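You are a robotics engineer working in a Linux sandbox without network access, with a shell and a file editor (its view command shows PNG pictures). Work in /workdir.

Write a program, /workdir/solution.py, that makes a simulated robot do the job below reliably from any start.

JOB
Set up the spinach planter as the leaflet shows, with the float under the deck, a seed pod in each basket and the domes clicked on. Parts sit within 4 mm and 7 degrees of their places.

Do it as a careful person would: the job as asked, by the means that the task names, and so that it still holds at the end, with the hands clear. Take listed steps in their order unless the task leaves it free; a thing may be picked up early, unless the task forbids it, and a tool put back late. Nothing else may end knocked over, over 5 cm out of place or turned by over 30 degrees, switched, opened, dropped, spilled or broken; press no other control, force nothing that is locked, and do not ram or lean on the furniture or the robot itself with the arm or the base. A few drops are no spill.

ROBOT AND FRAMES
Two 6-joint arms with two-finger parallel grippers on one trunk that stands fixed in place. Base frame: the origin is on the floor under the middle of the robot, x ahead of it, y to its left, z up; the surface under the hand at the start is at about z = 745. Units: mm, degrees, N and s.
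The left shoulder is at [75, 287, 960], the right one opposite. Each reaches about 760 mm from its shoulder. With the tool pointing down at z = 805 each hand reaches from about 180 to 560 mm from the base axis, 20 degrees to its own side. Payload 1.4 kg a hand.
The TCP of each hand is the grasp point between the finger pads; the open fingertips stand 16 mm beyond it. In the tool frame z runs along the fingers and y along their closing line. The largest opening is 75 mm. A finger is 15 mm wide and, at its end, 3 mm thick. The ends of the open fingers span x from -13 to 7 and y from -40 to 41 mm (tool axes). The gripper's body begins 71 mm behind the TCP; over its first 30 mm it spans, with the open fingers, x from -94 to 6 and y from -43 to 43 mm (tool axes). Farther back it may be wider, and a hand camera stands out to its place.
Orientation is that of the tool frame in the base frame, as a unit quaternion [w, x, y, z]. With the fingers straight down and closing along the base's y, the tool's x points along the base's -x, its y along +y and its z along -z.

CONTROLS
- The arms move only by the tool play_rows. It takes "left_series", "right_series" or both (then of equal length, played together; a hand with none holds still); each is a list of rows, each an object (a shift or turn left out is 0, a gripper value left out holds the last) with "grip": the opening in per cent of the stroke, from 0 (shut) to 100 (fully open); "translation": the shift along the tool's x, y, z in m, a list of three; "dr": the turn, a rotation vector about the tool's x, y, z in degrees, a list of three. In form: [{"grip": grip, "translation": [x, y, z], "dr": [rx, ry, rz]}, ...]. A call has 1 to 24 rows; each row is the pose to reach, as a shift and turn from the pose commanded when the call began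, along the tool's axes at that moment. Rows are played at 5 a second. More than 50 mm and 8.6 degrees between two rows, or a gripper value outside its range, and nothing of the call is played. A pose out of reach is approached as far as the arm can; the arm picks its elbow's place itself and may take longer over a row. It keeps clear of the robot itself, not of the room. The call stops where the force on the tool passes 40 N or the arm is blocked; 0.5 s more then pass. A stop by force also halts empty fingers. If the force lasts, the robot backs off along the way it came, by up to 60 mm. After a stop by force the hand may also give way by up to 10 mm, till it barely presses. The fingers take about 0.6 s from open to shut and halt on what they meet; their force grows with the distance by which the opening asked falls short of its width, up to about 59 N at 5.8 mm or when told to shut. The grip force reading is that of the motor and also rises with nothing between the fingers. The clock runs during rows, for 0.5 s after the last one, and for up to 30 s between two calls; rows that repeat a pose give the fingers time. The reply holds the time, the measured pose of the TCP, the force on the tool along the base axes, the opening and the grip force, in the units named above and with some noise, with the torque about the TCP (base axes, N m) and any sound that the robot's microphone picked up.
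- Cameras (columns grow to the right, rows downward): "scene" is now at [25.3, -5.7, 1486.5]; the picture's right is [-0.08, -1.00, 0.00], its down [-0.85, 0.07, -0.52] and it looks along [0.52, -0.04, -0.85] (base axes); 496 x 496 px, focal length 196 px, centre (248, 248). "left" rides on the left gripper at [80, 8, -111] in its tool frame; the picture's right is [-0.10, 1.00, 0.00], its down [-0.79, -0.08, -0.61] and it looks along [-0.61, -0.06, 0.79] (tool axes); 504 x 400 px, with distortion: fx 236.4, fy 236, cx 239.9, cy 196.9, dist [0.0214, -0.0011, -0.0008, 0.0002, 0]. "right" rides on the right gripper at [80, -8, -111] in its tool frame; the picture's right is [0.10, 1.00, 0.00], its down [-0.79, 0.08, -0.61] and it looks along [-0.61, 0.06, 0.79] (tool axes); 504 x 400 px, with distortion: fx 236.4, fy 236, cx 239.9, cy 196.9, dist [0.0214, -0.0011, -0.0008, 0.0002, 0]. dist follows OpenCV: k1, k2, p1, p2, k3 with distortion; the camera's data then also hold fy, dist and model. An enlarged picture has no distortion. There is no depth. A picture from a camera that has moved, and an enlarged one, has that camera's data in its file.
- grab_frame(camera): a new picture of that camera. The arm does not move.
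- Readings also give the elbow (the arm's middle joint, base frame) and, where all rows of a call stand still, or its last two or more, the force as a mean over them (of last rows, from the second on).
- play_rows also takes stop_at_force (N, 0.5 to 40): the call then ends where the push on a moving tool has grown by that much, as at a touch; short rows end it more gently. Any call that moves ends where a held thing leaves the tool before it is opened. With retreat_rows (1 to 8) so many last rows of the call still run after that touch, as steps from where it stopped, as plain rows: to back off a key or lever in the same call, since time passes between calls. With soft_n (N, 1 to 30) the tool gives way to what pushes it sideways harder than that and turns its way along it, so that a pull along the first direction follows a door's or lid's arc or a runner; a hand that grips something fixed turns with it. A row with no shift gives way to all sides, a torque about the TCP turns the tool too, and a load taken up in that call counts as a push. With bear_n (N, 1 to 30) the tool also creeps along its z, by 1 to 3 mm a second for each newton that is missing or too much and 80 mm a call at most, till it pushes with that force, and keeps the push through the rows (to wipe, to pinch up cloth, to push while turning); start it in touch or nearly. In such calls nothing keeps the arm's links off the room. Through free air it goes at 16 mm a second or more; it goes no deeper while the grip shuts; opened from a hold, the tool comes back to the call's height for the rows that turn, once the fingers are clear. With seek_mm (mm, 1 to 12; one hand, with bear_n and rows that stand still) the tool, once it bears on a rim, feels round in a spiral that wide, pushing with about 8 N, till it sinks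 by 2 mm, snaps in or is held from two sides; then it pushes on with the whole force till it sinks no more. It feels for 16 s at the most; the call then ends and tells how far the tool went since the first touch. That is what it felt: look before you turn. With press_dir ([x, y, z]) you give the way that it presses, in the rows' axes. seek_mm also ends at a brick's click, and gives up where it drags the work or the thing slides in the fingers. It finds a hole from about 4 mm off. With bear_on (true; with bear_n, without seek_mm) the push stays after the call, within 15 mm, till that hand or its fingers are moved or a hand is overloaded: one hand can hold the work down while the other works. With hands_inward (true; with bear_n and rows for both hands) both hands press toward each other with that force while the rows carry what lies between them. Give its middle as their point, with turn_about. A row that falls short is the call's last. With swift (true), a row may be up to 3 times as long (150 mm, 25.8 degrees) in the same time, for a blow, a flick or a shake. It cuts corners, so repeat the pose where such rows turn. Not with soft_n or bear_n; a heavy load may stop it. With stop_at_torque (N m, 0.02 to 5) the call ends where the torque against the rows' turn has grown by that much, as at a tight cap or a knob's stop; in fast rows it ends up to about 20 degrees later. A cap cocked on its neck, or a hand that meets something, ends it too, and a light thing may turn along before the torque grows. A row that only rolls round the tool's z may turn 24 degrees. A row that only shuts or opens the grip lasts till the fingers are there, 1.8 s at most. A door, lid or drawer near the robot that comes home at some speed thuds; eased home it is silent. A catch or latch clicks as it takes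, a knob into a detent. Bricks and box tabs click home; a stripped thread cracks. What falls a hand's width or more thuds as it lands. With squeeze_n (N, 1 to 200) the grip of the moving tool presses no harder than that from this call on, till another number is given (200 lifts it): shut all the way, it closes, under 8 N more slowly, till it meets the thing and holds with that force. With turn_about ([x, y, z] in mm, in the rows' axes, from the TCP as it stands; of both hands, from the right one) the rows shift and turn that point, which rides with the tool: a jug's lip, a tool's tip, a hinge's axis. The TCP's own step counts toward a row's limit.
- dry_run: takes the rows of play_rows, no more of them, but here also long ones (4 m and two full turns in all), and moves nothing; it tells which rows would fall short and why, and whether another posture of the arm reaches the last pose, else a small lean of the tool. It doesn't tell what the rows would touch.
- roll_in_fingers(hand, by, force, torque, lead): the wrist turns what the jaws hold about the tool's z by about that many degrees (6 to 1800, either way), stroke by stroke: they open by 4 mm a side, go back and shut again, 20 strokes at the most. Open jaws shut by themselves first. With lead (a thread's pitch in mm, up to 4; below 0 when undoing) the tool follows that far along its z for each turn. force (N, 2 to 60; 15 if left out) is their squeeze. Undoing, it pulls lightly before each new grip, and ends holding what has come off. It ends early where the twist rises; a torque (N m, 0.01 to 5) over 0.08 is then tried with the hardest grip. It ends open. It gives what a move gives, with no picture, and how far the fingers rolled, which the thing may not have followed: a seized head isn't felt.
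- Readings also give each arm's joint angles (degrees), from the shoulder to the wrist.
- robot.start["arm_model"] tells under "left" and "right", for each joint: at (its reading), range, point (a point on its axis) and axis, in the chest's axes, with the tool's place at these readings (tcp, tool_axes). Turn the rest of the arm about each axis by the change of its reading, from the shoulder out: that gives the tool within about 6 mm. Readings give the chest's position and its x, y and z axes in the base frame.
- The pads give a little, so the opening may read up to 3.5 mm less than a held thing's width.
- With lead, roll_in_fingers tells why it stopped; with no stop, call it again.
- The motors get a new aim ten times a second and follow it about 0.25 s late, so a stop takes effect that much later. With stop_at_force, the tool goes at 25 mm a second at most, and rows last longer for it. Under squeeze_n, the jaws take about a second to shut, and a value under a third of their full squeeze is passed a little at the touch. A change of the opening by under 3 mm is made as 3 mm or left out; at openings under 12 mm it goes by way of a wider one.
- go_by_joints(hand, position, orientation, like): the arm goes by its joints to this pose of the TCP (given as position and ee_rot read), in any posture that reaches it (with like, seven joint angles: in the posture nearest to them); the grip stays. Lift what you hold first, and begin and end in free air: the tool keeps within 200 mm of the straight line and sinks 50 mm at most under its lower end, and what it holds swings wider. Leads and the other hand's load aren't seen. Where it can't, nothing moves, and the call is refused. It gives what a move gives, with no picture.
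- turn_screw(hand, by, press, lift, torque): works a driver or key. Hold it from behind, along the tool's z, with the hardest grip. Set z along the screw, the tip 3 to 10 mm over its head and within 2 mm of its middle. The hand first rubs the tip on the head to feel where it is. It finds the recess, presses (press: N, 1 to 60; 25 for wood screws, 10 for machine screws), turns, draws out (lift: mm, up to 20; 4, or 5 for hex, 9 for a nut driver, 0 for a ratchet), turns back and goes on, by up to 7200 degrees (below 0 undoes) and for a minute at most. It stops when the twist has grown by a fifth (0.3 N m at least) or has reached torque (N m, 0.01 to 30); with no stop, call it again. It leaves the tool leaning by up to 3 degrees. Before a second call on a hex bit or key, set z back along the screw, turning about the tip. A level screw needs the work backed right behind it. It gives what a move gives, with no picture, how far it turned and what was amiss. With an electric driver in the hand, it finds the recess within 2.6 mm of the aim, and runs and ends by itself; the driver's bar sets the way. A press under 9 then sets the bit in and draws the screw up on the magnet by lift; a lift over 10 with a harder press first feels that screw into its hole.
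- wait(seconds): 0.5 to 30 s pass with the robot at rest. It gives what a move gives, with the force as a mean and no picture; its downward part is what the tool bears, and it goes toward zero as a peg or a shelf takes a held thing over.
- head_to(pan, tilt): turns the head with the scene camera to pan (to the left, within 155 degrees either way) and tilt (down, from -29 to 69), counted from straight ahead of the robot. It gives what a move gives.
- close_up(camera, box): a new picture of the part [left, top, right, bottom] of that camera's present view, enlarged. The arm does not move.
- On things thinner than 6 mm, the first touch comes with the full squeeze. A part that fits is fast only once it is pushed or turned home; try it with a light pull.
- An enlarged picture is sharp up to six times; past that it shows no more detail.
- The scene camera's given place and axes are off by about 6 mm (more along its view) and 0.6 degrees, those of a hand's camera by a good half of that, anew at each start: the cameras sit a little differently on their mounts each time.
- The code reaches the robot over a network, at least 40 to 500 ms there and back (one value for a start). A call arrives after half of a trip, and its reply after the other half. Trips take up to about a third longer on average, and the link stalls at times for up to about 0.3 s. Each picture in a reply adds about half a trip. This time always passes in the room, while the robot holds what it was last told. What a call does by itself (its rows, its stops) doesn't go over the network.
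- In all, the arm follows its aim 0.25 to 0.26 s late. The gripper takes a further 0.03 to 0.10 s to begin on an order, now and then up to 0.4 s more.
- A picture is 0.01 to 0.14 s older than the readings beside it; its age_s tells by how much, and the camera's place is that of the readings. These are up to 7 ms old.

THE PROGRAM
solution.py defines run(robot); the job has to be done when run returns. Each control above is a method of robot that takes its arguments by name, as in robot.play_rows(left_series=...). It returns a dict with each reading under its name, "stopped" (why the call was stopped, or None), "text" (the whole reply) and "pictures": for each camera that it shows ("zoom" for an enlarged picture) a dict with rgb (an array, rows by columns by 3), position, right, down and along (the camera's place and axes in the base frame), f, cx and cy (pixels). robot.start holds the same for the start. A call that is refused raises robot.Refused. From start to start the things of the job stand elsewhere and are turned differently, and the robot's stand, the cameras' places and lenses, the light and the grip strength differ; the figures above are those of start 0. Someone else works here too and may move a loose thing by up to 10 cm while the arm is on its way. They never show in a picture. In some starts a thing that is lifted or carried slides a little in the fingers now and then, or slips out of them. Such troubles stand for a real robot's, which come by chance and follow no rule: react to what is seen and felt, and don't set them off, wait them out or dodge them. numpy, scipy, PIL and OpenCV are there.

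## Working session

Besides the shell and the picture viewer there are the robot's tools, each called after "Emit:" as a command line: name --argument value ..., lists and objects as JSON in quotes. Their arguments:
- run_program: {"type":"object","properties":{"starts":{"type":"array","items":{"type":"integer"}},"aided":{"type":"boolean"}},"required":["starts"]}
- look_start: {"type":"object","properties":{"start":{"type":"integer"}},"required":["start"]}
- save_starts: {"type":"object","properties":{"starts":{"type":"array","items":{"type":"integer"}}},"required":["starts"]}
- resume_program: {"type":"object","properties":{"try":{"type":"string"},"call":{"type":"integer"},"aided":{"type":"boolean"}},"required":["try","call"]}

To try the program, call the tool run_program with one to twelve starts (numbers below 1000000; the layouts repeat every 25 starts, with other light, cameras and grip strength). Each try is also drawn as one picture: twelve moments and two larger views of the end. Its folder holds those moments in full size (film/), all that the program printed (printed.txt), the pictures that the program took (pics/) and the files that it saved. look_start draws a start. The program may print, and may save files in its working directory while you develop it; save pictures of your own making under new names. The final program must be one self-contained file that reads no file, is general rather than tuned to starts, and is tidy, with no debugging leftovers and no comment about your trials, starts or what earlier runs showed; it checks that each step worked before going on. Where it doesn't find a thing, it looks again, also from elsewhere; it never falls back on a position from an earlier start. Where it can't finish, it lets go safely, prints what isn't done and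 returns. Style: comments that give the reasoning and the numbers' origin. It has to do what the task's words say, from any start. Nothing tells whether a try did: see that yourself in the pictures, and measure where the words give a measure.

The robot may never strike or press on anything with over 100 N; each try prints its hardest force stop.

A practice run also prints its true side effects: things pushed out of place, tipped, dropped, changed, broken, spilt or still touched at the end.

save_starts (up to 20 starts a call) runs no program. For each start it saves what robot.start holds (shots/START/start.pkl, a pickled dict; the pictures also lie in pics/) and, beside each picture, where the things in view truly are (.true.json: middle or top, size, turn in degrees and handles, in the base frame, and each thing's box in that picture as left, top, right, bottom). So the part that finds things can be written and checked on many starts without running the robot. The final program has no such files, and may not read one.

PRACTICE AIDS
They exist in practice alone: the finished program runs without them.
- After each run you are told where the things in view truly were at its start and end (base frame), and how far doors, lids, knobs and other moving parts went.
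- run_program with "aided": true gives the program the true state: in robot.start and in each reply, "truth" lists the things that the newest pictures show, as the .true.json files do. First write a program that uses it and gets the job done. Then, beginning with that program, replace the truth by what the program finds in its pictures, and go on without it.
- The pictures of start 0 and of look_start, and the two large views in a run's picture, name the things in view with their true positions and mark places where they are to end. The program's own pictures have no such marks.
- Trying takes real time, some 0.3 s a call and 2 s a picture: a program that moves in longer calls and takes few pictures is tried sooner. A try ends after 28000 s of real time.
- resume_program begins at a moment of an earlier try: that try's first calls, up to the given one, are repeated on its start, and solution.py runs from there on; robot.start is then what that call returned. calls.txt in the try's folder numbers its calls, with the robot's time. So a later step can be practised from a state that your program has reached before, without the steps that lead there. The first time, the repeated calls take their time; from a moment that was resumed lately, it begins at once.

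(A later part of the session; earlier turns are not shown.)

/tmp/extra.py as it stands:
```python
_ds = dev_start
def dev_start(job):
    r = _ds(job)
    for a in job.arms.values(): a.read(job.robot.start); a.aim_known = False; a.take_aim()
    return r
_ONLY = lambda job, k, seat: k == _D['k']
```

```bash
cd /workdir; sed -n 228,400p src/70_job.py
```

```text
        own, heights = np.array([g.cost for g in grasps]) / 2 + 8, np.round([apply(g.pose, PAD)[2] / 8 for g in grasps])
        for arm, thing, pick in picks if isinstance(seat.shape, Lathe) and limit > 14 else ():
            for height in np.unique(heights):
                order = [i for i in np.argsort(own + pick.bounds.min(1)) if heights[i] == height][:20]
                for i in sorted(order, key=lambda i: own[i] + pick.best(i).cost)[:2 if best else 12]:
                    first = own[i] + pick.best(i).cost
                    for cost, _ in second_grasps(grasps[i], places[OTHER[arm.hand]])[:1] if first < limit else ():
                        if first + cost < limit:
                            limit, best = first + cost, (arm, thing, grasps[i], pick.best(i))
        if best is None and gently:
            return self.plan(seat, things, False)
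        # Failing that, any grasp will do: the part is then set down where it is easier to take.
        for arm, thing, pick in picks if isinstance(seat.shape, Lathe) and best is None else ():
            for i in np.argsort(own + pick.bounds.min(1))[:60]:
                if own[i] + pick.best(i).cost < limit:
                    limit, best = own[i] + pick.best(i).cost, (arm, thing, grasps[i], pick.best(i))
        if best is None:
            raise Trouble(f"no way to bring a {seat.shape.name} to its place")
        note("plan", best[0].hand, round(limit, 1), best[1].middle, "tilt", round(angle(best[1].pose[:3, 2], Z)), "q", best[0].roughly(best[3].tool).round(), best[3].opening, "hold", apply(best[2].pose, PAD), round(angle(best[2].pose[:3, 2], -Z)))  # dev
        return best

    def letdowns_at(self, point):
        return sum(norm(spot - point) < 15 for spot in self.letdowns)

    def candidates(self, shape):
        """The parts of one kind that have let the hand down least often."""
        if all(self.letdowns_at(thing.middle) >= 3 for thing in self.scene.loose if thing.shape is shape):
            self.sweep(shape)
        counts = {thing: self.letdowns_at(thing.middle) for thing in self.scene.loose if thing.shape is shape}
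        if not counts:
            raise Trouble(f"no {shape.name} is in sight")
        return [thing for thing, count in counts.items() if count == min(counts.values())]

    def sweep(self, shape):
        """Look for a part with the hand cameras, from all over the bench and within what was taken for clutter too."""
        scene, known = self.scene, [thing.middle for thing in self.scene.loose]
        for arm in self.arms.values() if isinstance(shape, Lathe) else ():
            for x, y in ((280, 470), (430, 470), (430, 250), (280, 250), (280, 30), (430, 30)):
                at = vec(x, y * SIDE[arm.hand], 950)
                q = arm.roughly(pose(at, tool_axes(heading(at - BASE[arm.hand]), 5)))
                if arm.slack(q) > 2 and scene.room().gaps(arm.balls(q, 75)).min() > 20:
                    self.travel(arm, q, 75)
                    new = [thing for thing, quality in scene.search(arm.look(), everywhere=True)
                           if quality > 0.6 and all(norm(thing.middle - middle) > 22 for middle in known)]
                    for thing in new:
                        scene.merge(thing)
                    if any(thing.shape is shape for thing in new):
                        return

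    def pick(self, seat):
        shape = seat.shape
        arm, thing, grasp, stance = self.plan(seat, self.candidates(shape))
        self.letdowns.append(thing.middle)
        try:
            # The hand camera is best at placing the part from close to the posture in which it is taken.
            for _ in range(3):
                self.travel(arm, arm.solve(backed(stance.tool, STANDOFF)), stance.opening)
                arm, thing, grasp, stance = self.plan(seat, [self.find_again(arm, thing)])
                step = gap(arm.tool, backed(stance.tool, STANDOFF))
                if norm(step[:3]) < 20 and norm(step[3:]) < 18:
                    break
            else:
                self.travel(arm, arm.solve(backed(stance.tool, STANDOFF)), stance.opening)
            arm.glide(backed(stance.tool, STANDOFF - 10), backed(stance.tool, 32), grip=stance.opening)
            self.still_there(arm, thing)
        finally:  # should another attempt be needed, it comes from another side
            self.tried.append(grasp.pose)
        # Gripped rightly, a round part reads 0.5 to 3 mm less than its width; more means that it is askew.
        self.take(arm, shape, grasp, stance.tool, len(self.tried) / 2 - 0.2 if isinstance(shape, Lathe) else 4)
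        self.origin = thing.pose
        self.scene.loose.remove(thing)
        arm.glide(shifted(stance.tool, rise_of(thing, self.scene.room()) * Z), speed=8)
        self.letdowns.pop()
        return arm

    def take(self, arm, shape, grasp, tool, excess=4):
        """Go in and shut the fingers on a part for which `tool` is the right pose."""
        arm.glide(tool, speed=8)
        note("reach", gap(tool @ pose(PAD), arm.tool @ pose(PAD)))  # dev
        if norm(apply(arm.tool, PAD) - apply(tool, PAD)) > 8:
            raise Trouble(f"the fingers met something on their way to the {shape.name}")
        arm.settle(tool, PAD, vec(2.5, 2.5, 2, 3, 3, 1.5 if shape in (DECK, BAR) else 3), 3)
        arm.grip(0, squeeze_n=shape.squeeze)
        note("grip", gap(tool @ pose(PAD), arm.tool @ pose(PAD)), "width", arm.opening, round(grasp.width))  # dev
        if not -6 < arm.opening - grasp.width < excess:
            raise Trouble(f"the fingers closed to {arm.opening:.0f} mm on the {shape.name}")
        # The pads centre the part between them and square it; along their faces it stays as it stood.
        off = gap(pose(PAD), inv(arm.tool) @ tool @ pose(PAD)) * (1, 0, 1, 0, 1, 0)
        arm.held, arm.held_width = Thing(shape, nudged(pose(PAD), off) @ pose(-PAD) @ inv(grasp.pose)), arm.opening
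        arm.held_doubt = np.linalg.inv(spread_about(pose(PAD), arm.held.pose, (1, 0.5, 1), (1, 1.5, 1)))

    def hand_over(self, giver, seat):
        """Pass the held part to the other hand, over the board behind the tank."""
        scene, taker, shape = self.scene, self.arms[OTHER[giver.hand]], seat.shape
        place = placing(taker, seat, scene.tank, grasps_of(shape), scene.room())
        first = Grasp(inv(giver.held.pose), giver.opening, 0)
        tool, grasp = meeting(giver, taker, second_grasps(first, place), scene.room(), apply(scene.tank, (110, 0, 180)))
        self.travel(giver, giver.solve(tool))
        self.glance_at_held(giver)
        tool = giver.tool @ giver.held.pose @ grasp.pose
        note("meet", tool[:3, 3], giver.q, taker.solve(tool), "hold", apply(grasp.pose, PAD), round(angle(grasp.pose[:3, 2], -Z)))  # dev
        self.travel(taker, taker.solve(backed(tool, STANDOFF)), grasp.width + 18, park_other=False)
        # So far from where they were calibrated, the arms disagree by some millimetres: the taker looks itself.
        T = giver.tool @ giver.held.pose
        view = taker.look(apply(T, shape.skin), 35)
        view.blockers = giver.solids()
        fit = Fit(view, shape, T, spread(3, 2), reaches=(8, 6, 4, 2.5, 2))
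        keep("passed", view, shape, fit.pose, taker)  # dev
        note("passed", round(fit.support, 2), round(fit.weakest, 2), fit.count, gap(T, fit.pose), off_truth(shape, fit.pose))  # dev
        if fit.support > 0.5 and fit.count > 20:
            tool = fit.with_doubt(np.linalg.inv(fit.prior), depth_doubt(view, T[:3, 3], 0.03))[0] @ grasp.pose
        taker.glide(backed(tool, 30))
        self.take(taker, shape, grasp, tool)
        taker.held_doubt = 4 * taker.held_doubt
        giver.held = None
        giver.grip(first.width + 14)
        giver.back_off(50)
        self.park(giver)
        return taker

    # -- placing ------------------------------------------------------------
    def orient(self, arm, seat):
        """Choose which way the held part is to face in its seat, as round ones may face any way.

        Returns the height and the opening at which to let go, or None if the hand cannot get there.
        """
        scene, held = self.scene, arm.held
        # Less reach is asked for than in planning, as the part never sits in the fingers quite as planned.
        stance = placing(arm, seat, scene.tank, [Grasp(inv(held.pose), arm.opening + 1, 0)], scene.room(), 30).best(0)
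        if stance.tool is None:
            return None
        T = inv(scene.tank @ seat.pose) @ stance.tool @ held.pose
        arm.held = Thing(held.shape, held.pose @ pose(R=T[:3, :3].T))
        return T[2, 3], stance.opening

    def tool_for(self, arm, T):
        """The tool's pose that puts the held part at T in the tank's frame."""
        return self.scene.tank @ T @ inv(arm.held.pose)

    def lookout(self, arm, seat):
        """A posture beside the seat at which the held part shows against wood; rather behind the tank,
        where a part that slips out stays on the bench."""
        view, room, solids, options = copy(arm.whole), self.scene.room(), self.scene.solids(), []
        view.pose, view.fingers = arm.mount, hand_solids(arm.opening)
        points = apply(arm.held.pose, Trace(view, arm.held.shape, arm.held.pose).points)
        for aside, along, up in product((0, 60, 80, 105, 130, -60, -80), (0, -50, 50), (HOVER, HOVER + 20)):
            tool = self.tool_for(arm, shifted(seat.gates[0], (aside, along, up)))
            q = arm.roughly(tool)
            if len(points) and arm.slack(q) > 2 and room.gaps(arm.balls(q, arm.opening)).min() > 10:
                eye = apply(tool, view.eye)
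                lost = np.any([solid.hides(eye, 3 * apply(tool, points) - 2 * eye) for solid in solids], 0).mean()
                options.append((5 * lost + (abs(aside) + abs(along)) / 100 + (aside < 0) + up / 50 + arm.strain(q) / 2, tool))
        return arm.solve(min(options, key=lambda o: o[0])[1] if options else self.tool_for(arm, shifted(seat.gates[0], HOVER * Z)))

    def miss(self, arm, T):
        """By how much the ends of the held part lie beside and above where pose T has them."""
        ends = arm.held.shape.ends
        off = apply(inv(self.scene.tank) @ arm.tool @ arm.held.pose, ends) - apply(T, ends)
        return np.hypot(off[:, 0], off[:, 1]).max(), off[:, 2].max()

    def catches(self, arm, T, allowed):
        """Lower the part to T; the soft arm stops short where it catches."""
        arm.glide(self.tool_for(arm, T), speed=6)
        if arm.held.shape in (DECK, BAR):  # a long part swings in the fingers instead
            self.oversee(arm)
        note("lower", np.round(self.miss(arm, T), 1), arm.reply[arm.hand + "_force"], off_truth(arm.held.shape, arm.tool @ arm.held.pose))  # dev
        return self.miss(arm, T)[1] > allowed

    def lower(self, arm, seat, T):
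        # A dome that stops on its basket's rim, 7 mm short, slips on once it is let go or pressed.
        # So does a post that binds 30 mm or more deep in its socket; pulling it out would drag the tank.
        allowed = max(4.5 + 6.5 * (seat.shape is DOME or seat.play > 5), (seat.rim or 0) - 30 - (T - seat.pose)[2, 3])
        if self.catches(arm, T, allowed) or self.miss(arm, T)[0] > seat.play + 4:
```

```bash
cd /workdir; cat src/55_stock.py
```

```text
def shift_of_ends(A, B):
    """How far the ends of the planter would move from one pose to another."""
    return float(np.linalg.norm(apply(A, BAR.ends) - apply(B, BAR.ends), axis=1).max())


class Scene:
    """What stands where: the tank with what is fitted in it, and the parts that wait."""

    def __init__(self, robot):
        self.head = head = Head(robot)
        self.wanted = [FLOAT, DECK] + 4 * [BASKET, POD, DOME] + 2 * [POST] + [BAR]
        self.fitted = []  # the parts in the planter, with poses in the tank's frame
        self.loose = []   # the parts that wait
        self.left = []    # the solids of a part that was just let go, till the next look
        view = head.look(corners((250, -380, BOARD_Z), (650, 330, 830)))
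        fit = find_long_part(view, TANK, TANK_HEIGHT, [BOARD_Z], range(-12, 13, 3))
        if fit.support < 0.6:
            fit = find_long_part(head.look(None), TANK, TANK_HEIGHT, [BOARD_Z], range(-45, 46, 3))
        view = head.look(apply(fit.pose, corners((-50, -185, 0), (240, 185, 70))))
        fit = Fit(view, TANK, level(fit.pose, BOARD_Z), spread((20, 20, 8), (0.6, 0.6, 4)), fit.pose)
        if fit.support < 0.6:
            raise Trouble("the tank is not in sight")
        self.tank = level(fit.pose, BOARD_Z)
        head.anchor(fit.pose, self.tank)
        view.pose = head.correction @ view.given
        self.last_seen = {}
        for shape, foot in ((DECK, BOARD_Z + 10), (BAR, BOARD_Z)):  # the deck comes on two 10 mm blocks
            view.blockers = self.assembly()
            self.last_seen[shape] = level(find_long_part(view, shape, shape.height, [foot], range(-9, 10, 3)).pose, foot)
        dev_frame(self)  # dev
        views = self.wide_views()
        self.board, self.clutter = Board(views, self.tank @ pose(90 * X)), []  # the tank comes at the board's front
        self.tank_then = self.tank  # where it stood when the board was last found
        spots = [self.board.pose @ pose((x, y, 0)) for x in (-100, 100) for y in range(-400, 401, 100)]
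        self.holder = Thing(HOLDER, level(find_holder(views[2], spots, HOLDER.holes).pose, BOARD_Z))
        self.list_long_parts(view, views[2])
        known = self.solids()
        self.list_round_parts(views)
        # The leaflet is 0.24 less red than the wood, whatever the camera's cast; a sheen takes off up to 0.18.
        least_red = min(max(Search(wide, self.board, []).usual[1] for wide in views) - 0.18, 0.18)
        for wide in views:
            self.clutter += Search(wide, self.board, known + self.clutter, least_red).clutter(self.loose)
        self.list_round_parts(views)

    def assembly(self, tank=TANK.solids):
        return [solid.at(self.tank) for solid in sum((thing.solids for thing in self.fitted), tank)]

    def solids(self, without=(), tank=TANK.solids):
        return sum((thing.solids for thing in self.loose + [self.holder] if thing not in without), self.assembly(tank))

    def before(self, thing):
        """The solids that may hide a loose part: the board too, if the part is down on the bench."""
        return self.solids(without=[thing]) + self.board.solids[1:] * bool(thing.points[:, 2].min() < BOARD_Z - 8)

    def room(self, without=(), more=(), clutter_back=0):
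        clutter = [solid.at(pose(clutter_back * X)) for solid in self.clutter]
        return Room(self.board.solids + TRUNK + clutter + self.left + self.solids(without, TANK.walls) + list(more))

    def in_holder(self, thing):
        return thing.shape is POST and Room(self.holder.solids).gaps(balls_at(thing.pose, POST.balls))[0] < -3

    def planter(self):
        """The tank and its deck as one shape, which the other parts in it hide here and there."""
        members = [(TANK, np.eye(4))] + [(thing.shape, thing.pose) for thing in self.fitted if thing.shape is DECK]
        return Group(members, [solid for thing in self.fitted if thing.shape is not DECK for solid in thing.solids])

    def wide_views(self):
        return [self.head.look(corners((180, low, BENCH_Z), (720, low + 560, 800))) for low in (180, -280, -740)]

    def tank_view(self, more=np.zeros((0, 3))):
        tall = any(thing.shape is POST for thing in self.fitted) or DOME not in self.wanted
        return self.head.look(np.vstack([apply(self.tank, corners((-50, -185, 0), (50, 185, 250 if tall else 120))), more]))

    # -- the long parts ------------------------------------------------------
    def trace_up(self, view, shape, height, T, feet):
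        """The pose of a long part that stood at T: there still, or wherever it has got to; None if not in sight.

        feet lists the levels on which it may stand; with more than one, it may also lie askew.
        """
        fit = Fit(view, shape, T, spread((3, 3, 0.2), (0.05, 0.05, 1)))
        note("trace", height, round(fit.support, 2), round(fit.weakest, 2), fit.count, gap(T, fit.pose))  # dev
        if fit.weakest > 0.35:
            return fit.pose
        wide = self.head.look(np.vstack([at[:3, 3] + corners((-170, -300, 0), (170, 300, 60)) for at in (T, self.tank)]))
        wide.blockers = view.blockers
        anew = find_long_part(wide, shape, height, feet, heading(T[:3, 0]) + np.arange(-36, 37, 3)).pose
        fit = self.closer(shape, height, anew, np.eye(4), feet, view.blockers)
        if shape is BAR and fit.weakest < 0.7:
            anew = find_fallen_bar(wide, T).pose @ inv(BAR.fallen)
            fit = max(fit, self.closer(BAR, height, anew, BAR.fallen, feet, view.blockers), key=lambda f: f.support + f.weakest)
        return fit.pose if fit.support > 0.6 else None

    def closer(self, shape, height, T, posture, feet, blockers):
        """The best fit of a long part in an enlarged picture, near T @ posture."""
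        view = self.head.look(apply(T, corners((-50, -190, 0), (50, 190, height))), 8)
        view.blockers, ray, reaches = blockers, unit(T[:3, 3] - view.eye), (8, 6, 4, 2.5, 2)
        # One picture tells little about distance: so each level is tried, on the same line of sight.
        starts = [level(shifted(T, ray * (z - T[2, 3]) / ray[2]), z) @ posture for z in feet]
        fits = [Fit(view, shape, start, spread((5, 5, 0.2), (0.05, 0.05, 2)), reaches=reaches) for start in starts]
        fit, free = max(fits, key=lambda f: f.weakest), Fit(view, shape, T @ posture, spread(8, (3, 8, 3)), reaches=reaches)
        return free if len(feet) > 1 and free.weakest > fit.weakest + 0.1 else fit

    def find_tank(self, view):
        """Bring the tank's pose up to date, as it is loose; returns how far it has moved."""
        T = self.trace_up(view, self.planter(), TANK_HEIGHT, self.tank, [BOARD_Z])
        if T is None:
            raise Trouble("the tank is not in sight")
        moved = shift_of_ends(self.tank, T)
        # A view that an arm partly hides is good to about half a millimetre only.
        if moved > 1 or not view.blockers:
            self.tank = level(T, BOARD_Z)
        return moved

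    def find_board(self, views):
        """If the tank has moved, the board may have gone with it, and all that stands on it."""
        if shift_of_ends(self.tank_then, self.tank) > 5:
            old, along = self.board.pose, self.tank @ inv(self.tank_then)
            self.board = max((Board(views, guess) for guess in (old, along @ old)), key=lambda board: board.plainness)
            self.tank_then, along = self.tank, self.board.pose @ inv(old)
            note("BOARD", gap(old, self.board.pose), round(self.board.plainness, 2))  # dev
            if shift_of_ends(old, self.board.pose) > 4:
                self.holder = Thing(HOLDER, along @ self.holder.pose)
                self.last_seen = {shape: along @ T for shape, T in self.last_seen.items()}

    def list_long_parts(self, view, side_view):
        self.loose = []
        for shape in (DECK, BAR):
            if shape in self.wanted:
                view.blockers = self.solids() if shape is BAR else []
                feet = [BENCH_Z, BOARD_Z] + [BOARD_Z + 10, BOARD_Z + TANK_HEIGHT] * (shape is DECK)
                T = self.trace_up(view, shape, shape.height, self.last_seen[shape], feet)
                if T is not None:
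                    self.last_seen[shape] = T
                    self.loose.append(Thing(shape, T))
        posts = self.posts_in(side_view, self.holder.pose)
        if len(posts) < self.wanted.count(POST):  # perhaps the holder has been moved
            view = self.head.look(apply(self.holder.pose, corners((-130, -170, 0), (130, 170, 200))))
            spots = [self.holder.pose @ pose((0, y, 0), turn(Z * yaw)) for y in (-100, 0, 100) for yaw in (-12, 0, 12)]
            fits = [find_holder(view, spots, holes) for holes in [HOLDER.holes] + [[hole] for hole in HOLDER.holes]]
            T = level(max(fits, key=lambda f: f.count * f.support).pose, BOARD_Z)
            note("HOLDER", gap(self.holder.pose, T), [(f.count, round(f.support, 2)) for f in fits])  # dev
            if len(self.posts_in(view, T)) > len(posts):
                self.holder, posts = Thing(HOLDER, T), self.posts_in(view, T)
        self.loose += posts

    def posts_in(self, view, holder):
        """The posts mirror the wood, so few of their edges show. But an empty hole is nearly black:
        1.3 darker than the block in log units, where a post's foot is 0.4 darker."""
        view.blockers, posts = self.solids(without=[self.holder]) + placed(HOLDER, holder), []
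        for T in holder @ HOLDER.holes:
            hole, block = (np.median(logs(view.colours(view.project(apply(T, circle(40 * Z, r, ANY)[:, :3]))))[:, 0])
                           for r in (3, 14))
            fit = Fit(view, POST, T, spread((1, 1, 0.2), 1), reaches=(4, 3, 2))
            note("hole", round(fit.support, 2), round(hole - block, 2))  # dev
            if fit.support > 0.4 and hole - block > -0.75:
                posts.append(Thing(POST, T))
        return posts

    # -- the round parts -----------------------------------------------------
    def sought(self):
        """The kinds of round part that may lie about."""
        missing = self.wanted.count(POST) > sum(thing.shape is POST for thing in self.loose)
        return [shape for shape in (FLOAT, BASKET, POD, DOME) if shape in self.wanted] + [POST] * missing

    def search(self, view, sought=None, everywhere=False):
        """The round parts that a view shows on the wood, each with its quality."""
        tall = [thing for thing in self.loose if thing.shape in (DECK, BAR, POST) and thing is not sought]
        view.blockers = self.solids(without=[thing for thing in self.loose if thing not in tall])
        search = Search(view, self.board, view.blockers + ([] if everywhere else self.clutter))
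        return [(Thing(shape, T), quality) for shape, T, quality in search.all(self.sought() + ([sought.shape] if sought else []))]

    def list_round_parts(self, views):
        for thing, quality in sorted(sum((self.search(view) for view in views), []), key=lambda f: -f[1]):
            if quality > 0.63 and all(norm(thing.middle - other.middle) > 22 for other in self.loose):
                self.loose.append(thing)
                note("survey", round(quality, 2), off_truth(thing.shape, thing.pose))  # dev

    def merge(self, thing):
        """Take in a part as a hand camera saw it, in place of what was listed there."""
        self.loose = [other for other in self.loose if norm(thing.middle - other.middle) > 22] + [thing]
        self.clutter = [solid for solid in self.clutter if Room([solid]).gaps(np.r_[thing.middle, 0][None]) > 0]

    # -- checking ------------------------------------------------------------
    def mouth(self, view, seat):
        """The log colour of a basket's mouth against the green of the deck before it, and how much
        brighter than that its middle is."""
        def colours(xs, ys, z):
            return logs(view.colours(view.project(apply(self.tank, vec(*seat.pose[:2, 3], z) + list(product(xs, ys, [0]))))))

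        top, deck = POD_Z + POD.height, np.median(colours((-26, -23, -20), (-28, -24, 24, 28), LEDGE_Z + DECK_THICKNESS)[:, 1])
        ring = np.median(colours((-7, -4, 4, 7), (-7, -4, 4, 7), top), 0)
        return ring - deck, colours(range(-4, 5), range(-4, 5), top)[:, 1].max() - ring[1]

    def refit(self, view, thing):
        """The fit of a part that sits level in the planter, near its pose in the tank's frame."""
        others = [solid for other in self.fitted if other is not thing for solid in other.solids]
        view.blockers = [solid.at(self.tank) for solid in TANK.walls + others]
        tilt = 0.05 if thing.shape in (DECK, BAR) else 1
        return Fit(view, thing.shape, self.tank @ thing.pose, spread((2, 2, 0.3), (tilt, tilt, 1)), reaches=(5, 3, 2, 2))

    def seated(self, view, seat):
        """The part as it sits in its seat, in the tank's frame; None if the picture does not show it there."""
        shape, T = seat.shape, self.tank @ seat.pose
        if shape in (POD, DOME):
            # Their edges are faint here, but colours tell. The mouth's red is -1.4 if it is empty and -0.4
            # with a pod, whose seed is 0.7 brighter; its blue is -0.75 then, and 0.1 under a dome.
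            (red, _, blue), seed = self.mouth(view, seat)
            note("seated", shape.name, np.round([red, blue, seed], 2).tolist(), "TRUE", in_tank(shape, T))  # dev
            there = blue > -0.35 if shape is DOME else red > -0.85 and blue < -0.35 and seed > 0.35
            return Thing(shape, seat.pose) if there else None
        fit = self.refit(view, Thing(shape, seat.pose))
        # What has caught on a rim stands 8 mm or more too high there, and so appears 4 mm farther off.
        aside = np.linalg.norm((apply(fit.pose, shape.ends) - apply(T, shape.ends))[:, :2], axis=1).max()
        keep("seated", view, shape, fit.pose)  # dev
        note("seated", shape.name, round(fit.support, 2), round(fit.weakest, 2), fit.count, round(fit.surprise, 1), gap(T, fit.pose), round(aside, 1), "TRUE", in_tank(shape, fit.pose))  # dev
        # An empty seat shows up to 0.4 of a round part's edges; a long one that is askew keeps most of its own.
        shows = fit.support > 0.7 and fit.weakest > 0.25 if shape in (DECK, BAR) else fit.support > 0.55
        return Thing(shape, inv(self.tank) @ fit.pose) if shows and aside < (2.5 if shape is DECK else 3.8) else None

    def check(self, seat=None):
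        """Look at the planter, the arms being out of sight; returns the part that sits in the seat, if one does."""
        view, self.left = self.tank_view(), []
        self.find_tank(view)
        # Baskets have 2 mm of play in the deck, and a dome has to meet its basket where that is now.
        for i, thing in enumerate(self.fitted):
            if seat and seat.shape is DOME and thing.shape is BASKET and abs(thing.pose[1, 3] - seat.pose[1, 3]) < 20:
                fit = self.refit(view, thing)
                note("basket", round(fit.support, 2), gap(self.tank @ thing.pose, fit.pose), in_tank(BASKET, fit.pose))  # dev
                if fit.support > 0.75:
                    self.fitted[i] = Thing(BASKET, level(inv(self.tank) @ fit.pose, BASKET_Z))
        return seat and self.seated(view, seat)

    def accept(self, thing):
        self.fitted.append(thing)
        self.wanted.remove(thing.shape)

    def survey(self):
        """List the parts that wait, the arms being out of sight."""
        views = self.wide_views()
        self.find_board(views)
        self.list_long_parts(views[1], views[2])
        self.list_round_parts(views)
```

```bash
cd /workdir; cat src/50_scene.py
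```

```text
# ---------------------------------------------------------------------------
# Finding things in pictures
# ---------------------------------------------------------------------------
WORK_LOW, WORK_HIGH = vec(130, -760), vec(800, 760)  # the part of the bench that the hands can reach


def corners(low, high):
    return box(*zip(low, high)).points


def level(T, z):
    return pose((T[0, 3], T[1, 3], z), turn(Z * heading(T[:3, 0])))


def disc(diameter):
    return cv2.getStructuringElement(cv2.MORPH_ELLIPSE, (2 * int(diameter / 2) + 1,) * 2)


def top_view(view, T, low, high, mm):
    """The picture as if seen square on to the x-y plane of T; rows run along x, columns along y."""
    x, y = np.meshgrid(np.arange(low[0], high[0], mm), np.arange(low[1], high[1], mm), indexing="ij")
    return view.colours(view.project(apply(T, np.stack([x, y, 0 * x], -1))))


def find_long_part(view, shape, height, feet, yaws):
    """The best fit of a long, level part anywhere on the bench, by the edges of its face at `height`.

    feet lists the levels on which it may stand. The search compares the directions of edges, as
    their strength changes with the light.
    """
    mm, found = 2.0, []
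    rows = shape.outline(vec(0, 0, 2000))
    rows = rows[abs(rows[:, 2] - height) < 6]
    shown = copy(view)
    shown.smooth = np.pad(1 - np.float32(view.silhouette(view.blockers))[1:-1, 1:-1], 1)[..., None].repeat(3, -1)
    for foot in feet:
        image, known = (top_view(v, pose((foot + height) * Z), WORK_LOW, WORK_HIGH, mm) for v in (view, shown))
        layers = []
        for tone in np.unique(rows[:, 9:12], axis=0):
            slope = np.dstack(np.gradient(cv2.GaussianBlur(logs(image) @ tone, (0, 0), 1.2)))
            layers.append((rows[(rows[:, 9:12] == tone).all(1)],
                           np.float32(known[..., :1] * slope / np.hypot(np.linalg.norm(slope, axis=-1, keepdims=True), 0.05))))
        for yaw in yaws:
            R, score = turn(Z * yaw), 0
            half = (abs(rows[:, :3] @ R.T).max(0)[:2] / mm).astype(int) + 2
            for some, layer in layers:
                mask = np.zeros((*2 * half + 1, 2), np.float32)
                np.add.at(mask, tuple((np.round(some[:, :3] @ R[:2].T / mm).astype(int) + half).T), -some[:, 6:9] @ R[:2].T)
                score = score + cv2.matchTemplate(layer, mask, cv2.TM_CCORR)
            best = np.unravel_index(score.argmax(), score.shape)
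            found.append((score.max(), pose(np.r_[WORK_LOW + (best + half) * mm, foot], R)))
    found.sort(key=lambda f: -f[0])
    note("long", [(round(s / len(rows), 2), T[:2, 3].round(), round(heading(T[:3, 0]))) for s, T in found[:4]])  # dev
    fits = [Fit(view, shape, T, spread((20, 20, 8), (tilt, tilt, 4)), reaches=(8, 6, 4, 2.5, 2))
            for _, T in found[:4] for tilt in (0.6, 8)]
    return max(fits, key=lambda f: f.count * (1 + f.weakest))


def find_fallen_bar(view, T):
    """The best fit of the light bar where it has fallen over, either way, within 120 mm of T."""
    shifts, found = np.array([(x, y, 0) for x in range(-120, 121, 3) for y in range(-120, 121, 8)], float), []
    for way in (0, 180):
        starts = [level(T, BOARD_Z) @ pose(R=turn(Z * (way + yaw))) @ BAR.fallen for yaw in range(-30, 31, 2)]
        scores = np.array([scan(view, BAR, start, shifts) for start in starts])
        i, k = np.unravel_index(scores.argmax(), scores.shape)
        found.append(Fit(view, BAR, shifted(starts[i], shifts[k]), spread((10, 10, 1), (0.3, 2, 3)), reaches=(8, 6, 4, 2.5, 2)))
    return max(found, key=lambda f: f.support + f.weakest)


def find_holder(view, spots, holes):
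    """The best fit of the holder, with posts in these holes, within 100 mm along x and 50 along y of some poses."""
    kit, found = Group([(HOLDER, np.eye(4))] + [(POST, T) for T in holes]), []
    shifts = np.array([(x, y, 0) for x in range(-102, 103, 3) for y in range(-51, 52, 3)], float)
    for T in spots:
        score = scan(view, kit, T, shifts)
        found.append(Fit(view, kit, shifted(T, shifts[score.argmax()]), spread((5, 5, 1), (0.3, 0.3, 3))))
    return max(found, key=lambda f: f.count)


class Board:
    """The board under the tank, whose edges show as thin dark lines, and the bench round it.

    It is sought square to a guessed pose; `plainness` tells how well its side edges show so.
    """

    def __init__(self, views, guess):
        low, high, across, along = vec(-290, -520), vec(160, 520), 0, 0
        for view in views:
            grey = logs(top_view(view, guess, low, high, 1.0)).mean(-1)
            dark = cv2.GaussianBlur(grey, (0, 0), 3.0) - grey
            across = np.maximum(across, np.median(dark[150:430], 0))
            along = np.maximum(along, np.percentile(np.diff(grey[:, 160:880], axis=0), 25, axis=1))
        width = int(2 * BOARD_HALF[1])
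        both = across[:-width] + across[width:]
        # The front edge is the last step up from the shaded front face before the tank's own.
        x, y = low + BOARD_HALF + (100 + along[100:150].argmax(), both.argmax())
        self.pose, self.plainness = guess @ pose((x, y, 0)), both.max()
        self.solids = [box((0, 2000), (-2000, 2000), (0, BENCH_Z)),
                       box(*zip(-BOARD_HALF, BOARD_HALF), (-20, 0)).at(self.pose)]

    def inside(self, points):
        """How far points lie within the board's outline."""
        return (BOARD_HALF - abs(apply(inv(self.pose), points)[..., :2])).min(-1)

    def rests(self, shape, R, view, pixel):
        """The poses of a part with axes R and its middle at a pixel: on the board, on the bench, or
        tipped over the edge between. The edge is known to about 4 mm. Each comes with its tilt's doubt."""
        high, low = (standing(shape, R, view, pixel, z) for z in (BOARD_Z, BENCH_Z))
        skin = apply(low, shape.skin)
        foot, middle = skin[skin[:, 2] < BENCH_Z + 4], apply(standing(shape, R, view, pixel, BENCH_Z + 5), shape.middle)
        poses = [(high, 1.0)] * bool(self.inside(apply(high, shape.middle)) > -4)
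        poses += [(low, 1.0)] * bool(self.inside(skin[skin[:, 2] < BOARD_Z]).max() < 4)
        local = apply(inv(self.pose), middle)[:2]
        k = (BOARD_HALF - abs(local)).argmin()
        outward = self.pose[:3, k] * np.sign(local[k])
        span = np.ptp(foot @ outward)
        if span > 30 and -span / 2 - 4 < self.inside(middle) < 4:
            tip = turn(np.cross(Z, outward) * np.degrees(np.arcsin((BOARD_Z - BENCH_Z) / (0.88 * span))))
            poses.append((standing(shape, tip @ R, view, pixel, BENCH_Z), 4.0))
        return poses or [(low, 3.0)]


def standing(shape, R, view, pixel, ground):
    """The pose of a round part with axes R that touches the ground and has its middle at a pixel."""
    height = -((shape.skin - shape.middle) @ R[2]).min()
    return pose(view.on_plane(pixel, ground + height) - R @ shape.middle, R)


def find_rim(view, T):
    """A dome looks much the same either way up, but for its bright rim when that faces the eye.

    Returns T moved to where such a ring shows, and how plainly it does (-1 to 1; 0 if it faces away).
    """
    if angle(view.eye - T[:3, 3], -T[:3, 2]) > 68:
        return T, 0.0
    shifts = np.array(list(product(np.arange(-8, 8.1, 0.7), np.arange(-8, 8.1, 0.7), [0])))
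    inside, on, outside = (logs(view.colours(view.project(apply(T, circle((0, 0, 0), r, ANY)[:, :3]) + shifts[:, None]))) @ RIM
                           for r in (18.8, 21.2, 23.6))
    ridge = np.tanh((on - np.maximum(inside, outside)) / 0.05).mean(1)
    return shifted(T, shifts[ridge.argmax()] * (ridge.max() > 0.2)), float(ridge.max())


def by_its_rim(view, T):
    """A dome's pose refitted to its rim, if that shows; it may be tipped any way over something."""
    def merit(fit):  # a ring is the same either way up, but the dome has to touch the ground
        return fit.count - fit.surprise / 2 - max(abs(lowest(fit.pose) - (BENCH_Z + BOARD_Z) / 2) - 9, 0)

    def lowest(T):
        return apply(T, DOME.skin)[:, 2].min()

    axes = [turn(Z * yaw) @ turn(Y * tilt) for tilt in (10, 20, 30, 150, 165) for yaw in range(0, 360, 45)]
    starts = [T] + [standing(DOME, R, view, view.project(apply(T, DOME.middle)), lowest(T)) for R in axes]
    fit = max((Fit(view, Rim(), start, spread(5, 8), reaches=(12, 8, 5, 3, 2, 2)) for start in starts), key=merit)
    note("rim", round(fit.support, 2), fit.count, round(fit.surprise, 1), round(merit(fit) / max(fit.samples, 1), 2), gap(T, fit.pose), off_truth(DOME, fit.pose))  # dev
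    if fit.support < 0.66 or merit(fit) < 25:
        return T
    # The ring's size says less about its distance than the ground does.
    ray = unit(fit.pose[:3, 3] - view.eye)
    return shifted(fit.pose, ray * np.clip((lowest(T) - lowest(fit.pose)) / ray[2], -4, 4) / 2)


def by_its_cap(view, thing):
    """A standing post refitted to its top, in a list that is empty if that does not show."""
    if thing.shape is not POST:
        return []
    start = slide(view, Cap(), thing.pose, 8 * view.scale(apply(thing.pose, POST.height * Z)), 1.0)[0]
    fit = Fit(view, Cap(), thing.pose, spread((3, 3, 1), 0.4), start, (4, 3, 2, 2))
    note("cap", round(fit.support, 2), fit.count, gap(thing.pose, fit.pose), off_truth(POST, fit.pose))  # dev
    return [Thing(POST, fit.pose)] * (fit.support > 0.55 and fit.count > 10)


# How each round part can come to rest: the angles of its axis from the vertical.
POSTURES = {BASKET: (0, 180, 75), POD: (0, 180, 84), DOME: (0, 180, 90), FLOAT: (0, 99), POST: (0, 90)}


class Search:
    """The loose round parts that a view shows on the wood.

    Each pixel's colour, compared with the wood round it, speaks for or against each kind of part.
    Silhouettes in every posture are matched to that; the best are then fitted to the edges.
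    """

    def __init__(self, view, board, known, least_red=0.18):
        self.view, self.board = view, board
        pixels = np.stack(np.meshgrid(np.arange(view.size[0]), np.arange(view.size[1])), -1)
        self.ground = view.on_plane(pixels, BOARD_Z)
        down = view.ray(pixels)[..., 2] < -0.2
        self.mm = view.scale(view.on_plane(view.size * (0.5, 0.4), BOARD_Z + 20))  # pixels per mm
        covered = cv2.dilate(view.silhouette(known + view.fingers), disc(5 * self.mm)) > 0
        rgb = logs(view.smooth)
        features = np.stack([rgb[..., 1], rgb[..., 0] - rgb[..., 1], rgb[..., 1] - rgb[..., 2]], -1)
        wood = down & ~covered & (features[..., 1] > least_red) & (features[..., 2] > 0.08)
        self.usual = np.median(features[wood], 0) if wood.any() else vec(4.7, 0.35, 0.4)
        off = features - self.usual
        wood &= (abs(off[..., 1]) < 0.17) & ((off[..., 0] > -0.2) | (off[..., 2] > -0.1))
        weight = wood.astype(np.float32) + 1e-3
        blur = (int(70 * self.mm) | 1,) * 2
        local = cv2.blur(np.float32(off * wood[..., None]), blur) / cv2.blur(weight, blur)[..., None]
        bright, red, yellow = np.moveaxis(off - local, -1, 0)
        # Against the wood, in log units: pods and baskets are 0.3 to 0.9 darker and 0.25 less yellow
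        # (shadows keep their yellow), domes and white are 0.25 less red, the float's rod 0.7 more.
        dark = np.minimum((-yellow - 0.09) / 0.08, (-bright - 0.12) / 0.15)
        pale = np.minimum((-red - 0.13) / 0.06, (bright + 0.35) / 0.15)
        rod, white = (red - 0.25) / 0.12, np.minimum(pale, bright / 0.1 + 0.5)
        # The evidence for each of a shape's solids; blobs in the last one start the search.
        self.evidence = {BASKET: [dark, dark], POD: [np.minimum(dark, (red + 0.26) / 0.05)], DOME: [pale], POST: [pale],
                         FLOAT: [np.maximum(white, -0.4), rod]}
        self.evidence = {shape: np.float32(np.clip(e, -1, 1)) for shape, e in self.evidence.items()}
        self.other = ~wood & ~covered & down
        # The bench ends 60 mm before the board, and the floor beyond it is dark too.
        # The float's tall rod may show before something that is known; nothing else is so red.
        self.open = np.ones_like(covered)
        self.close(covered & (rod < 0.5) | ~down | (self.ground[..., 0] < board.pose[0, 3] - BOARD_HALF[0] - 50))

    def close(self, pixels):
        """Leave out pixels that are hidden or explained; they count a little against any part."""
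        self.open &= ~pixels
        for layers in self.evidence.values():
            layers[:, pixels] = -0.2

    def all(self, shapes):
        """Every part in view as (shape, pose, quality), the plainest first."""
        found = []
        for kinds, size in (((FLOAT,), 3), ((BASKET, POD), 15), ((DOME,), 24), ((POST,), 8)):
            if set(kinds) & set(shapes):
                seeds = cv2.blur(self.evidence[kinds[0]][-1], (int(size * self.mm) | 1,) * 2)
                seeds *= ((self.ground[..., :2] > WORK_LOW) & (self.ground[..., :2] < WORK_HIGH)).all(-1)
                for _ in range(14):
                    _, top, _, seed = cv2.minMaxLoc(seeds * self.open)
                    if top < 0.45:
                        break
                    best = self.explain(kinds, vec(*seed))
                    cv2.circle(seeds, seed, int(20 * self.mm), 0, -1)
                    if best and best[2] > 0.5:
                        found.append(best)
                        self.close(cv2.dilate(self.view.silhouette(placed(*best[:2])), disc(3 * self.mm)) > 0)
        return found

    def explain(self, shapes, seed):
        """The shape, pose and quality that best account for the blob at this pixel."""
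        matches = []
        for shape in shapes:
            for tilt in POSTURES[shape]:
                yaws = range(0, 360, 12 if shape.height < 90 else 6) if tilt % 180 else (0,)
                tried = [self.match(shape, turn(Z * yaw) @ turn(Y * tilt), seed) for yaw in yaws]
                tried.sort(key=lambda m: -m[0])
                matches += tried[:1] + [m for m in tried if m[2][:, 2] @ tried[0][2][:, 2] < 0][:1]
        most = max(m[0] for m in matches)
        fits = [self.refine(shape, *rest) for gain, shape, R, pixel in matches if gain > max(0.55 * most, 0)
                for rest in self.board.rests(shape, R, self.view, pixel)]
        return max(fits, key=lambda f: f[2], default=None)

    def match(self, shape, R, seed):
        """How much evidence a silhouette can cover near the seed, and the pixel of its middle then."""
        T = standing(shape, R, self.view, seed, (BOARD_Z + BENCH_Z) / 2)
        pixels = self.view.project(apply(T, shape.skin[::5]))
        corner = np.floor(pixels.min(0)) - 3
        size = np.minimum(np.ceil(pixels.max(0)) + 4 - corner, 400)
        masks = np.float32(self.masks(shape, T, size, corner))
        reach = int(min(0.75 * shape.height * self.view.scale(apply(T, shape.middle)), 150))
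        gain = sum(cv2.matchTemplate(self.cut(evidence, corner - reach, size + 2 * reach), mask, cv2.TM_CCORR)
                   for evidence, mask in zip(self.evidence[shape], masks))
        # The silhouette has to cover the seed.
        covers = self.cut(masks.sum(0)[::-1, ::-1], corner + size - 1 - seed - reach, gain.shape[::-1], 0.0)
        _, top, _, at = cv2.minMaxLoc(np.where(covers > 0, gain, -1e9))
        return top, shape, R, seed + at - reach

    def masks(self, shape, T, *window):
        """The pixels of each of a shape's solids; the nearer one counts where they overlap."""
        masks = [self.view.silhouette([solid], *window) for solid in placed(shape, T)]
        front = masks[-1 if (self.view.eye - T[:3, 3]) @ T[:3, 2] > 0 else 0]
        return [mask > 0 if mask is front else mask > front for mask in masks]

    def cut(self, image, corner, size, outside=-0.2):
        """A window of an image; what lies outside the picture counts a little against."""
        move = np.float32([[1, 0, -corner[0]], [0, 1, -corner[1]]])
        return cv2.warpAffine(image, move, tuple(int(v) for v in size), flags=cv2.INTER_NEAREST, borderValue=outside)

    def refine(self, shape, T, tilt):
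        """Fit the edges, with the part resting on the ground; the quality is 1 for a perfect match."""
        view = self.view
        T, ridge = find_rim(view, T) if shape is DOME else (T, 0)
        pivot, tilt = pose(apply(T, shape.middle), turn(Z * heading(T[:3, 2]))), tilt + 5 * (ridge > 0.2)
        fit = Fit(view, shape, T, spread_about(pivot, T, (8, 8, 1 + tilt / 3), (tilt, tilt, 12)), reaches=(6, 4, 3, 2))
        T = fit.pose
        masks = self.masks(shape, T)
        mask = np.uint8(sum(masks))
        rim = (cv2.dilate(mask, disc(8 * self.mm)) > cv2.dilate(mask, disc(2 * self.mm))) & self.open
        inside = (mask > 0) & self.open
        framed = view.within(view.project(apply(T, shape.middle)), 12 * self.mm + 4)
        if inside.sum() < 0.5 * mask.sum() or not rim.any() or not framed:
            return shape, T, 0.0
        layers = self.evidence[shape]
        agreement = (sum(e[m & inside].sum() for e, m in zip(layers, masks)) / inside.sum() + 1) / 2
        agreement -= (layers[:, rim].max(0) > 0).mean()
        # Most parts stand upright. A float that stands looks much like one that lies and points away.
        usual = (0.1 if shape is FLOAT else 0.04) * (T[2, 2] > 0.9) - 0.04 * (shape is DOME and abs(T[2, 2]) < 0.5)
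        return shape, T, float(fit.support + agreement) / 2 + usual + 0.3 * ridge - 0.005 * min(fit.surprise, 20)

    def clutter(self, parts):
        """Solids for what stands off the board and is wider than any part, such as the leaflet.

        A sheen on the wood may pass for that too, so a solid begins behind any of the parts that it would enclose.
        """
        other = self.other & self.open & (self.board.inside(self.ground) < -10)
        other = cv2.morphologyEx(np.uint8(other), cv2.MORPH_CLOSE, disc(7 * self.mm))
        wide = cv2.dilate(cv2.erode(other, disc(78 * self.mm)), disc(110 * self.mm)) & other
        count, labels = cv2.connectedComponents(wide)
        solids = []
        dark = np.uint8(self.evidence[BASKET][0] > 0)
        beside = cv2.dilate(cv2.erode(dark, disc(17 * self.mm)), disc(40 * self.mm)) > 0  # a basket or pod, with its shadow
        for patch in (labels == i for i in range(1, count)):
            points = np.minimum(self.view.on_plane(np.argwhere(patch & ~beside)[:, ::-1], BENCH_Z)[:, :2], WORK_HIGH + 400)
            for x, y, _ in (part.middle for part in parts):
                if len(points) and cv2.pointPolygonTest(cv2.convexHull(np.float32(points)), (x, y), False) > 0:
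                    points = points[points[:, 0] > x + 50]
            if len(points) > (60 * self.mm) ** 2 and dark[patch].mean() < 0.5:
                outline = cv2.approxPolyDP(cv2.convexHull(np.float32(points)), 2, True)[:, 0]
                # A patch that stretches far away from the camera is something upright.
                top = 350 if np.ptp(points[:, 0]) > 260 else 40
                solids.append(Solid([(x, y, BENCH_Z + z) for x, y in outline for z in (0, top)]))
                self.close(patch)  # dev
        return solids


class Head:
    """The scene camera. It stays put, and the tank fixes its true pose."""

    def __init__(self, robot):
        self.robot, self.correction = robot, np.eye(4)
        robot.head_to(pan=0, tilt=58)
        robot.wait(seconds=0.5)
        self.whole = View(robot.grab_frame(camera="scene")["pictures"]["scene"])

    def look(self, points, margin=4):
        view = take(self.robot, "scene", self.whole, points, margin)
        view.pose = self.correction @ view.given
        return view

    def anchor(self, seen, actual):
        self.correction = actual @ inv(seen) @ self.correction
        self.whole.pose = self.correction @ self.whole.given
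```

```bash
cd /workdir; cat dev/kept.py; cat dev/state.py; cat resume.sh; cat dev/ev.sh; cat dev/seg.sh; ls runs/038_start69 | head -30; tail -30 runs/038_start69/printed.txt | cut -c1-200
```

```text
exec(open('/workdir/dev/base.py').read())
SHAPES={s.name:s for s in (TANK,DECK,BAR,HOLDER,BASKET,POD,DOME,FLOAT,POST)}
NAMES={'net basket':'basket','spinach seed pod':'pod','grow dome':'dome','water float':'float','lamp post':'post','planter deck':'deck','grow light bar':'light bar'}
def kept(run,tags=None,shapes=None):
    L=load(run,False); K=[]
    with open(find(run).replace('log.pkl','keep.pkl'),'rb') as f:
        while True:
            try: k=pickle.load(f)
            except Exception: break
            if (tags and k['tag'] not in tags) or (shapes and k['shape'] not in shapes): continue
            n=k['n']
            while not L[n][2].get('pictures'): n-=1
            p=dict(list(L[n][2]['pictures'].values())[0]); p['rgb']=cv2.imdecode(p['rgb'],1)
            v=k['v']=View(p); v.pose=k['pose']; v.blockers=[Solid(*b) for b in k['blockers']]; k['shape']=SHAPES[k['shape']]; k['truth']=L[n][2].get('truth'); k['run']=run
            if k['tool'] is not None: v.fingers=[s.at(k['tool']) for s in hand_solids(k['opening'])]
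            K.append(k)
    return K
def true_centre(k,T=None):
    sh=k['shape']; T=k['T'] if T is None else T
    c=apply(T,(0,0,{TANK:35,DECK:8,BAR:19}.get(sh) or sh.height/2)); ts=[t for t in k['truth'] or [] if NAMES.get(t['name'])==sh.name]
    if not ts: return c*np.nan,np.nan
    t=min(ts,key=lambda t:norm(apply(k['M'],t['centre'])-c)); return c-apply(k['M'],t['centre']),t['tilt']
def tile(k,T=None,size=300,mm=110,mark=True):
    v=k['v']; T=k['T'] if T is None else T; c=apply(T,k['shape'].middle); s=size/(mm*v.scale(c))
    im=draw(v,[(k['shape'],T)] if mark else [],s); at=(v.project(c)+.5)*s
    im=cv2.getRectSubPix(im,(size,size),tuple(float(round(x)) for x in np.clip(at,0,v.size*s))); cv2.putText(im,'%s %d'%(k['tag'],k['n']),(2,12),0,0.45,(255,255,0)); return im
exec(open('/workdir/dev/kept.py').read())
def note(*a): pass
def keep(*a): pass
def off_truth(*a): return ''
def restore(run,k):
    st=pickle.load(open('/workdir/runs/%s/state%02d.pkl'%(run,k),'rb')); S=SHAPES
    class R: start=pickle.load(open('/workdir/shots/2/start.pkl','rb'))
    job=Job(R); sc=job.scene=Scene.__new__(Scene); sc.left=[]
    sc.tank = st['tank']; sc.loose = [Thing(S[n], T) for n, T in st['loose']]; sc.fitted = [Thing(S[n], T) for n, T in st['fitted']]
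    sc.holder = Thing(HOLDER, st['holder']); sc.clutter = [Solid(p) for p in st['clutter']]
    sc.wanted = [S[n] for n in st['wanted']]; sc.last_seen = {S[n]: T for n, T in st['last_seen'].items()}
    sc.board = Board.__new__(Board); sc.board.pose = st['board']
    sc.board.solids = [box((0, 2000), (-2000, 2000), (0, BENCH_Z)), box(*zip(-BOARD_HALF, BOARD_HALF), (-20, 0)).at(sc.board.pose)]
    for h, a in job.arms.items(): a.__dict__.update(st['arms'][h])
    return job,list(zip(range(k+1),job.seats()))[-1][1]
#!/bin/bash
# resume.sh "RUN:K RUN:K" [extra.py] -> dev build that goes on from those checkpoints; prints the call numbers
cd /workdir
cat src/*.py dev/harness.py $2 | grep -v '# final$' > solution.py
python3 - <<P
import pickle,base64,sys
sys.path.insert(0,'dev'); from logs import load
S={}
for a in "$1".split():
    run,k=a.split(':'); b=open('runs/%s/state%02d.pkl'%(run,int(k)),'rb').read(); st=pickle.loads(b); n=st['n']
    L=load(run,False); m=n-st.get('n0',0); clock=[r['clock'] for _,_,r in L[:m+1] if 'clock' in r][-1]
    print(run,'call',n,'clock',clock); S[clock]=base64.b64encode(b)
open('solution.py','a').write('\n_STATES = %r\n'%S)
P
python3 -m py_compile solution.py
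#!/bin/bash
# ev.sh RUN [pattern] [width]: events of a run, repeats folded
f=/workdir/runs/$1/out.txt
grep -E "${2:-PRINT|HEARD|MOVED|TAKEN|=====}" $f | grep -E '^\[' | sed -e 's/; trying again//' -e 's/ cpu [0-9]*//' -e 's/===== /#/' -e 's/  */ /g' -e 's/\[ /[/g' -e 's/PRINT //' -e 's/HEARD //' -e 's/the \([a-z ]*\) ended \(.*\) mm above and \(.*\) mm beside its place/\1 +\2\/\3/' -e 's/no place for the hands to pass the/nopass/' -e 's/ in the fingers//' -e 's/TAKEN as slid .*ERR/slid/' -e 's/snap None/snap/' -e 's/Not done.*//' | cut -c1-${3:-90} | awk '{k=$0; sub(/^\[[0-9]+\] /,"",k); if(k!=p) printf "%s | ", $0; p=k} END{print ""}' | sed -e 's/\(\[[0-9]*\] #[0-9]* [a-z]* | \)\+\(\[[0-9]*\] #\)/\2/g'
#!/bin/bash
# seg.sh RUN FROM TO [exclude] [width]
f=/workdir/runs/$1/out.txt
awk -F'[][]' -v a=$2 -v b=$3 '$2>=a && $2<=b' $f | grep -v -E "settle|fingers|hole|trace|route${4:+|$4}" | sed -e 's/  */ /g' -e 's/\[ /[/g' -e 's/-0\. /0 /g' -e 's/\. / /g' -e 's/\.\]/]/g' -e 's/ slid .*\] \([a-z ]*@\)/ \1/' | cut -c1-${5:-150}
calls.txt
film
film.png
keep.pkl
log.pkl
out.txt
pics
printed.txt
solution.py
state00.pkl
state01.pkl
trying again
the tank is not in sight; trying again
the tank is not in sight; trying again
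the tank is not in sight; trying again
the tank is not in sight; trying again
the tank is not in sight; trying again
the tank is not in sight; trying again
the tank is not in sight; trying again
the tank is not in sight; trying again
the tank is not in sight; trying again
the tank is not in sight; trying again
the tank is not in sight; trying again
Giving up: a deck is still not in its place.
Not done: deck, basket, pod, dome, basket, pod, dome, basket, pod, dome, basket, pod, dome, post, post, light bar
```

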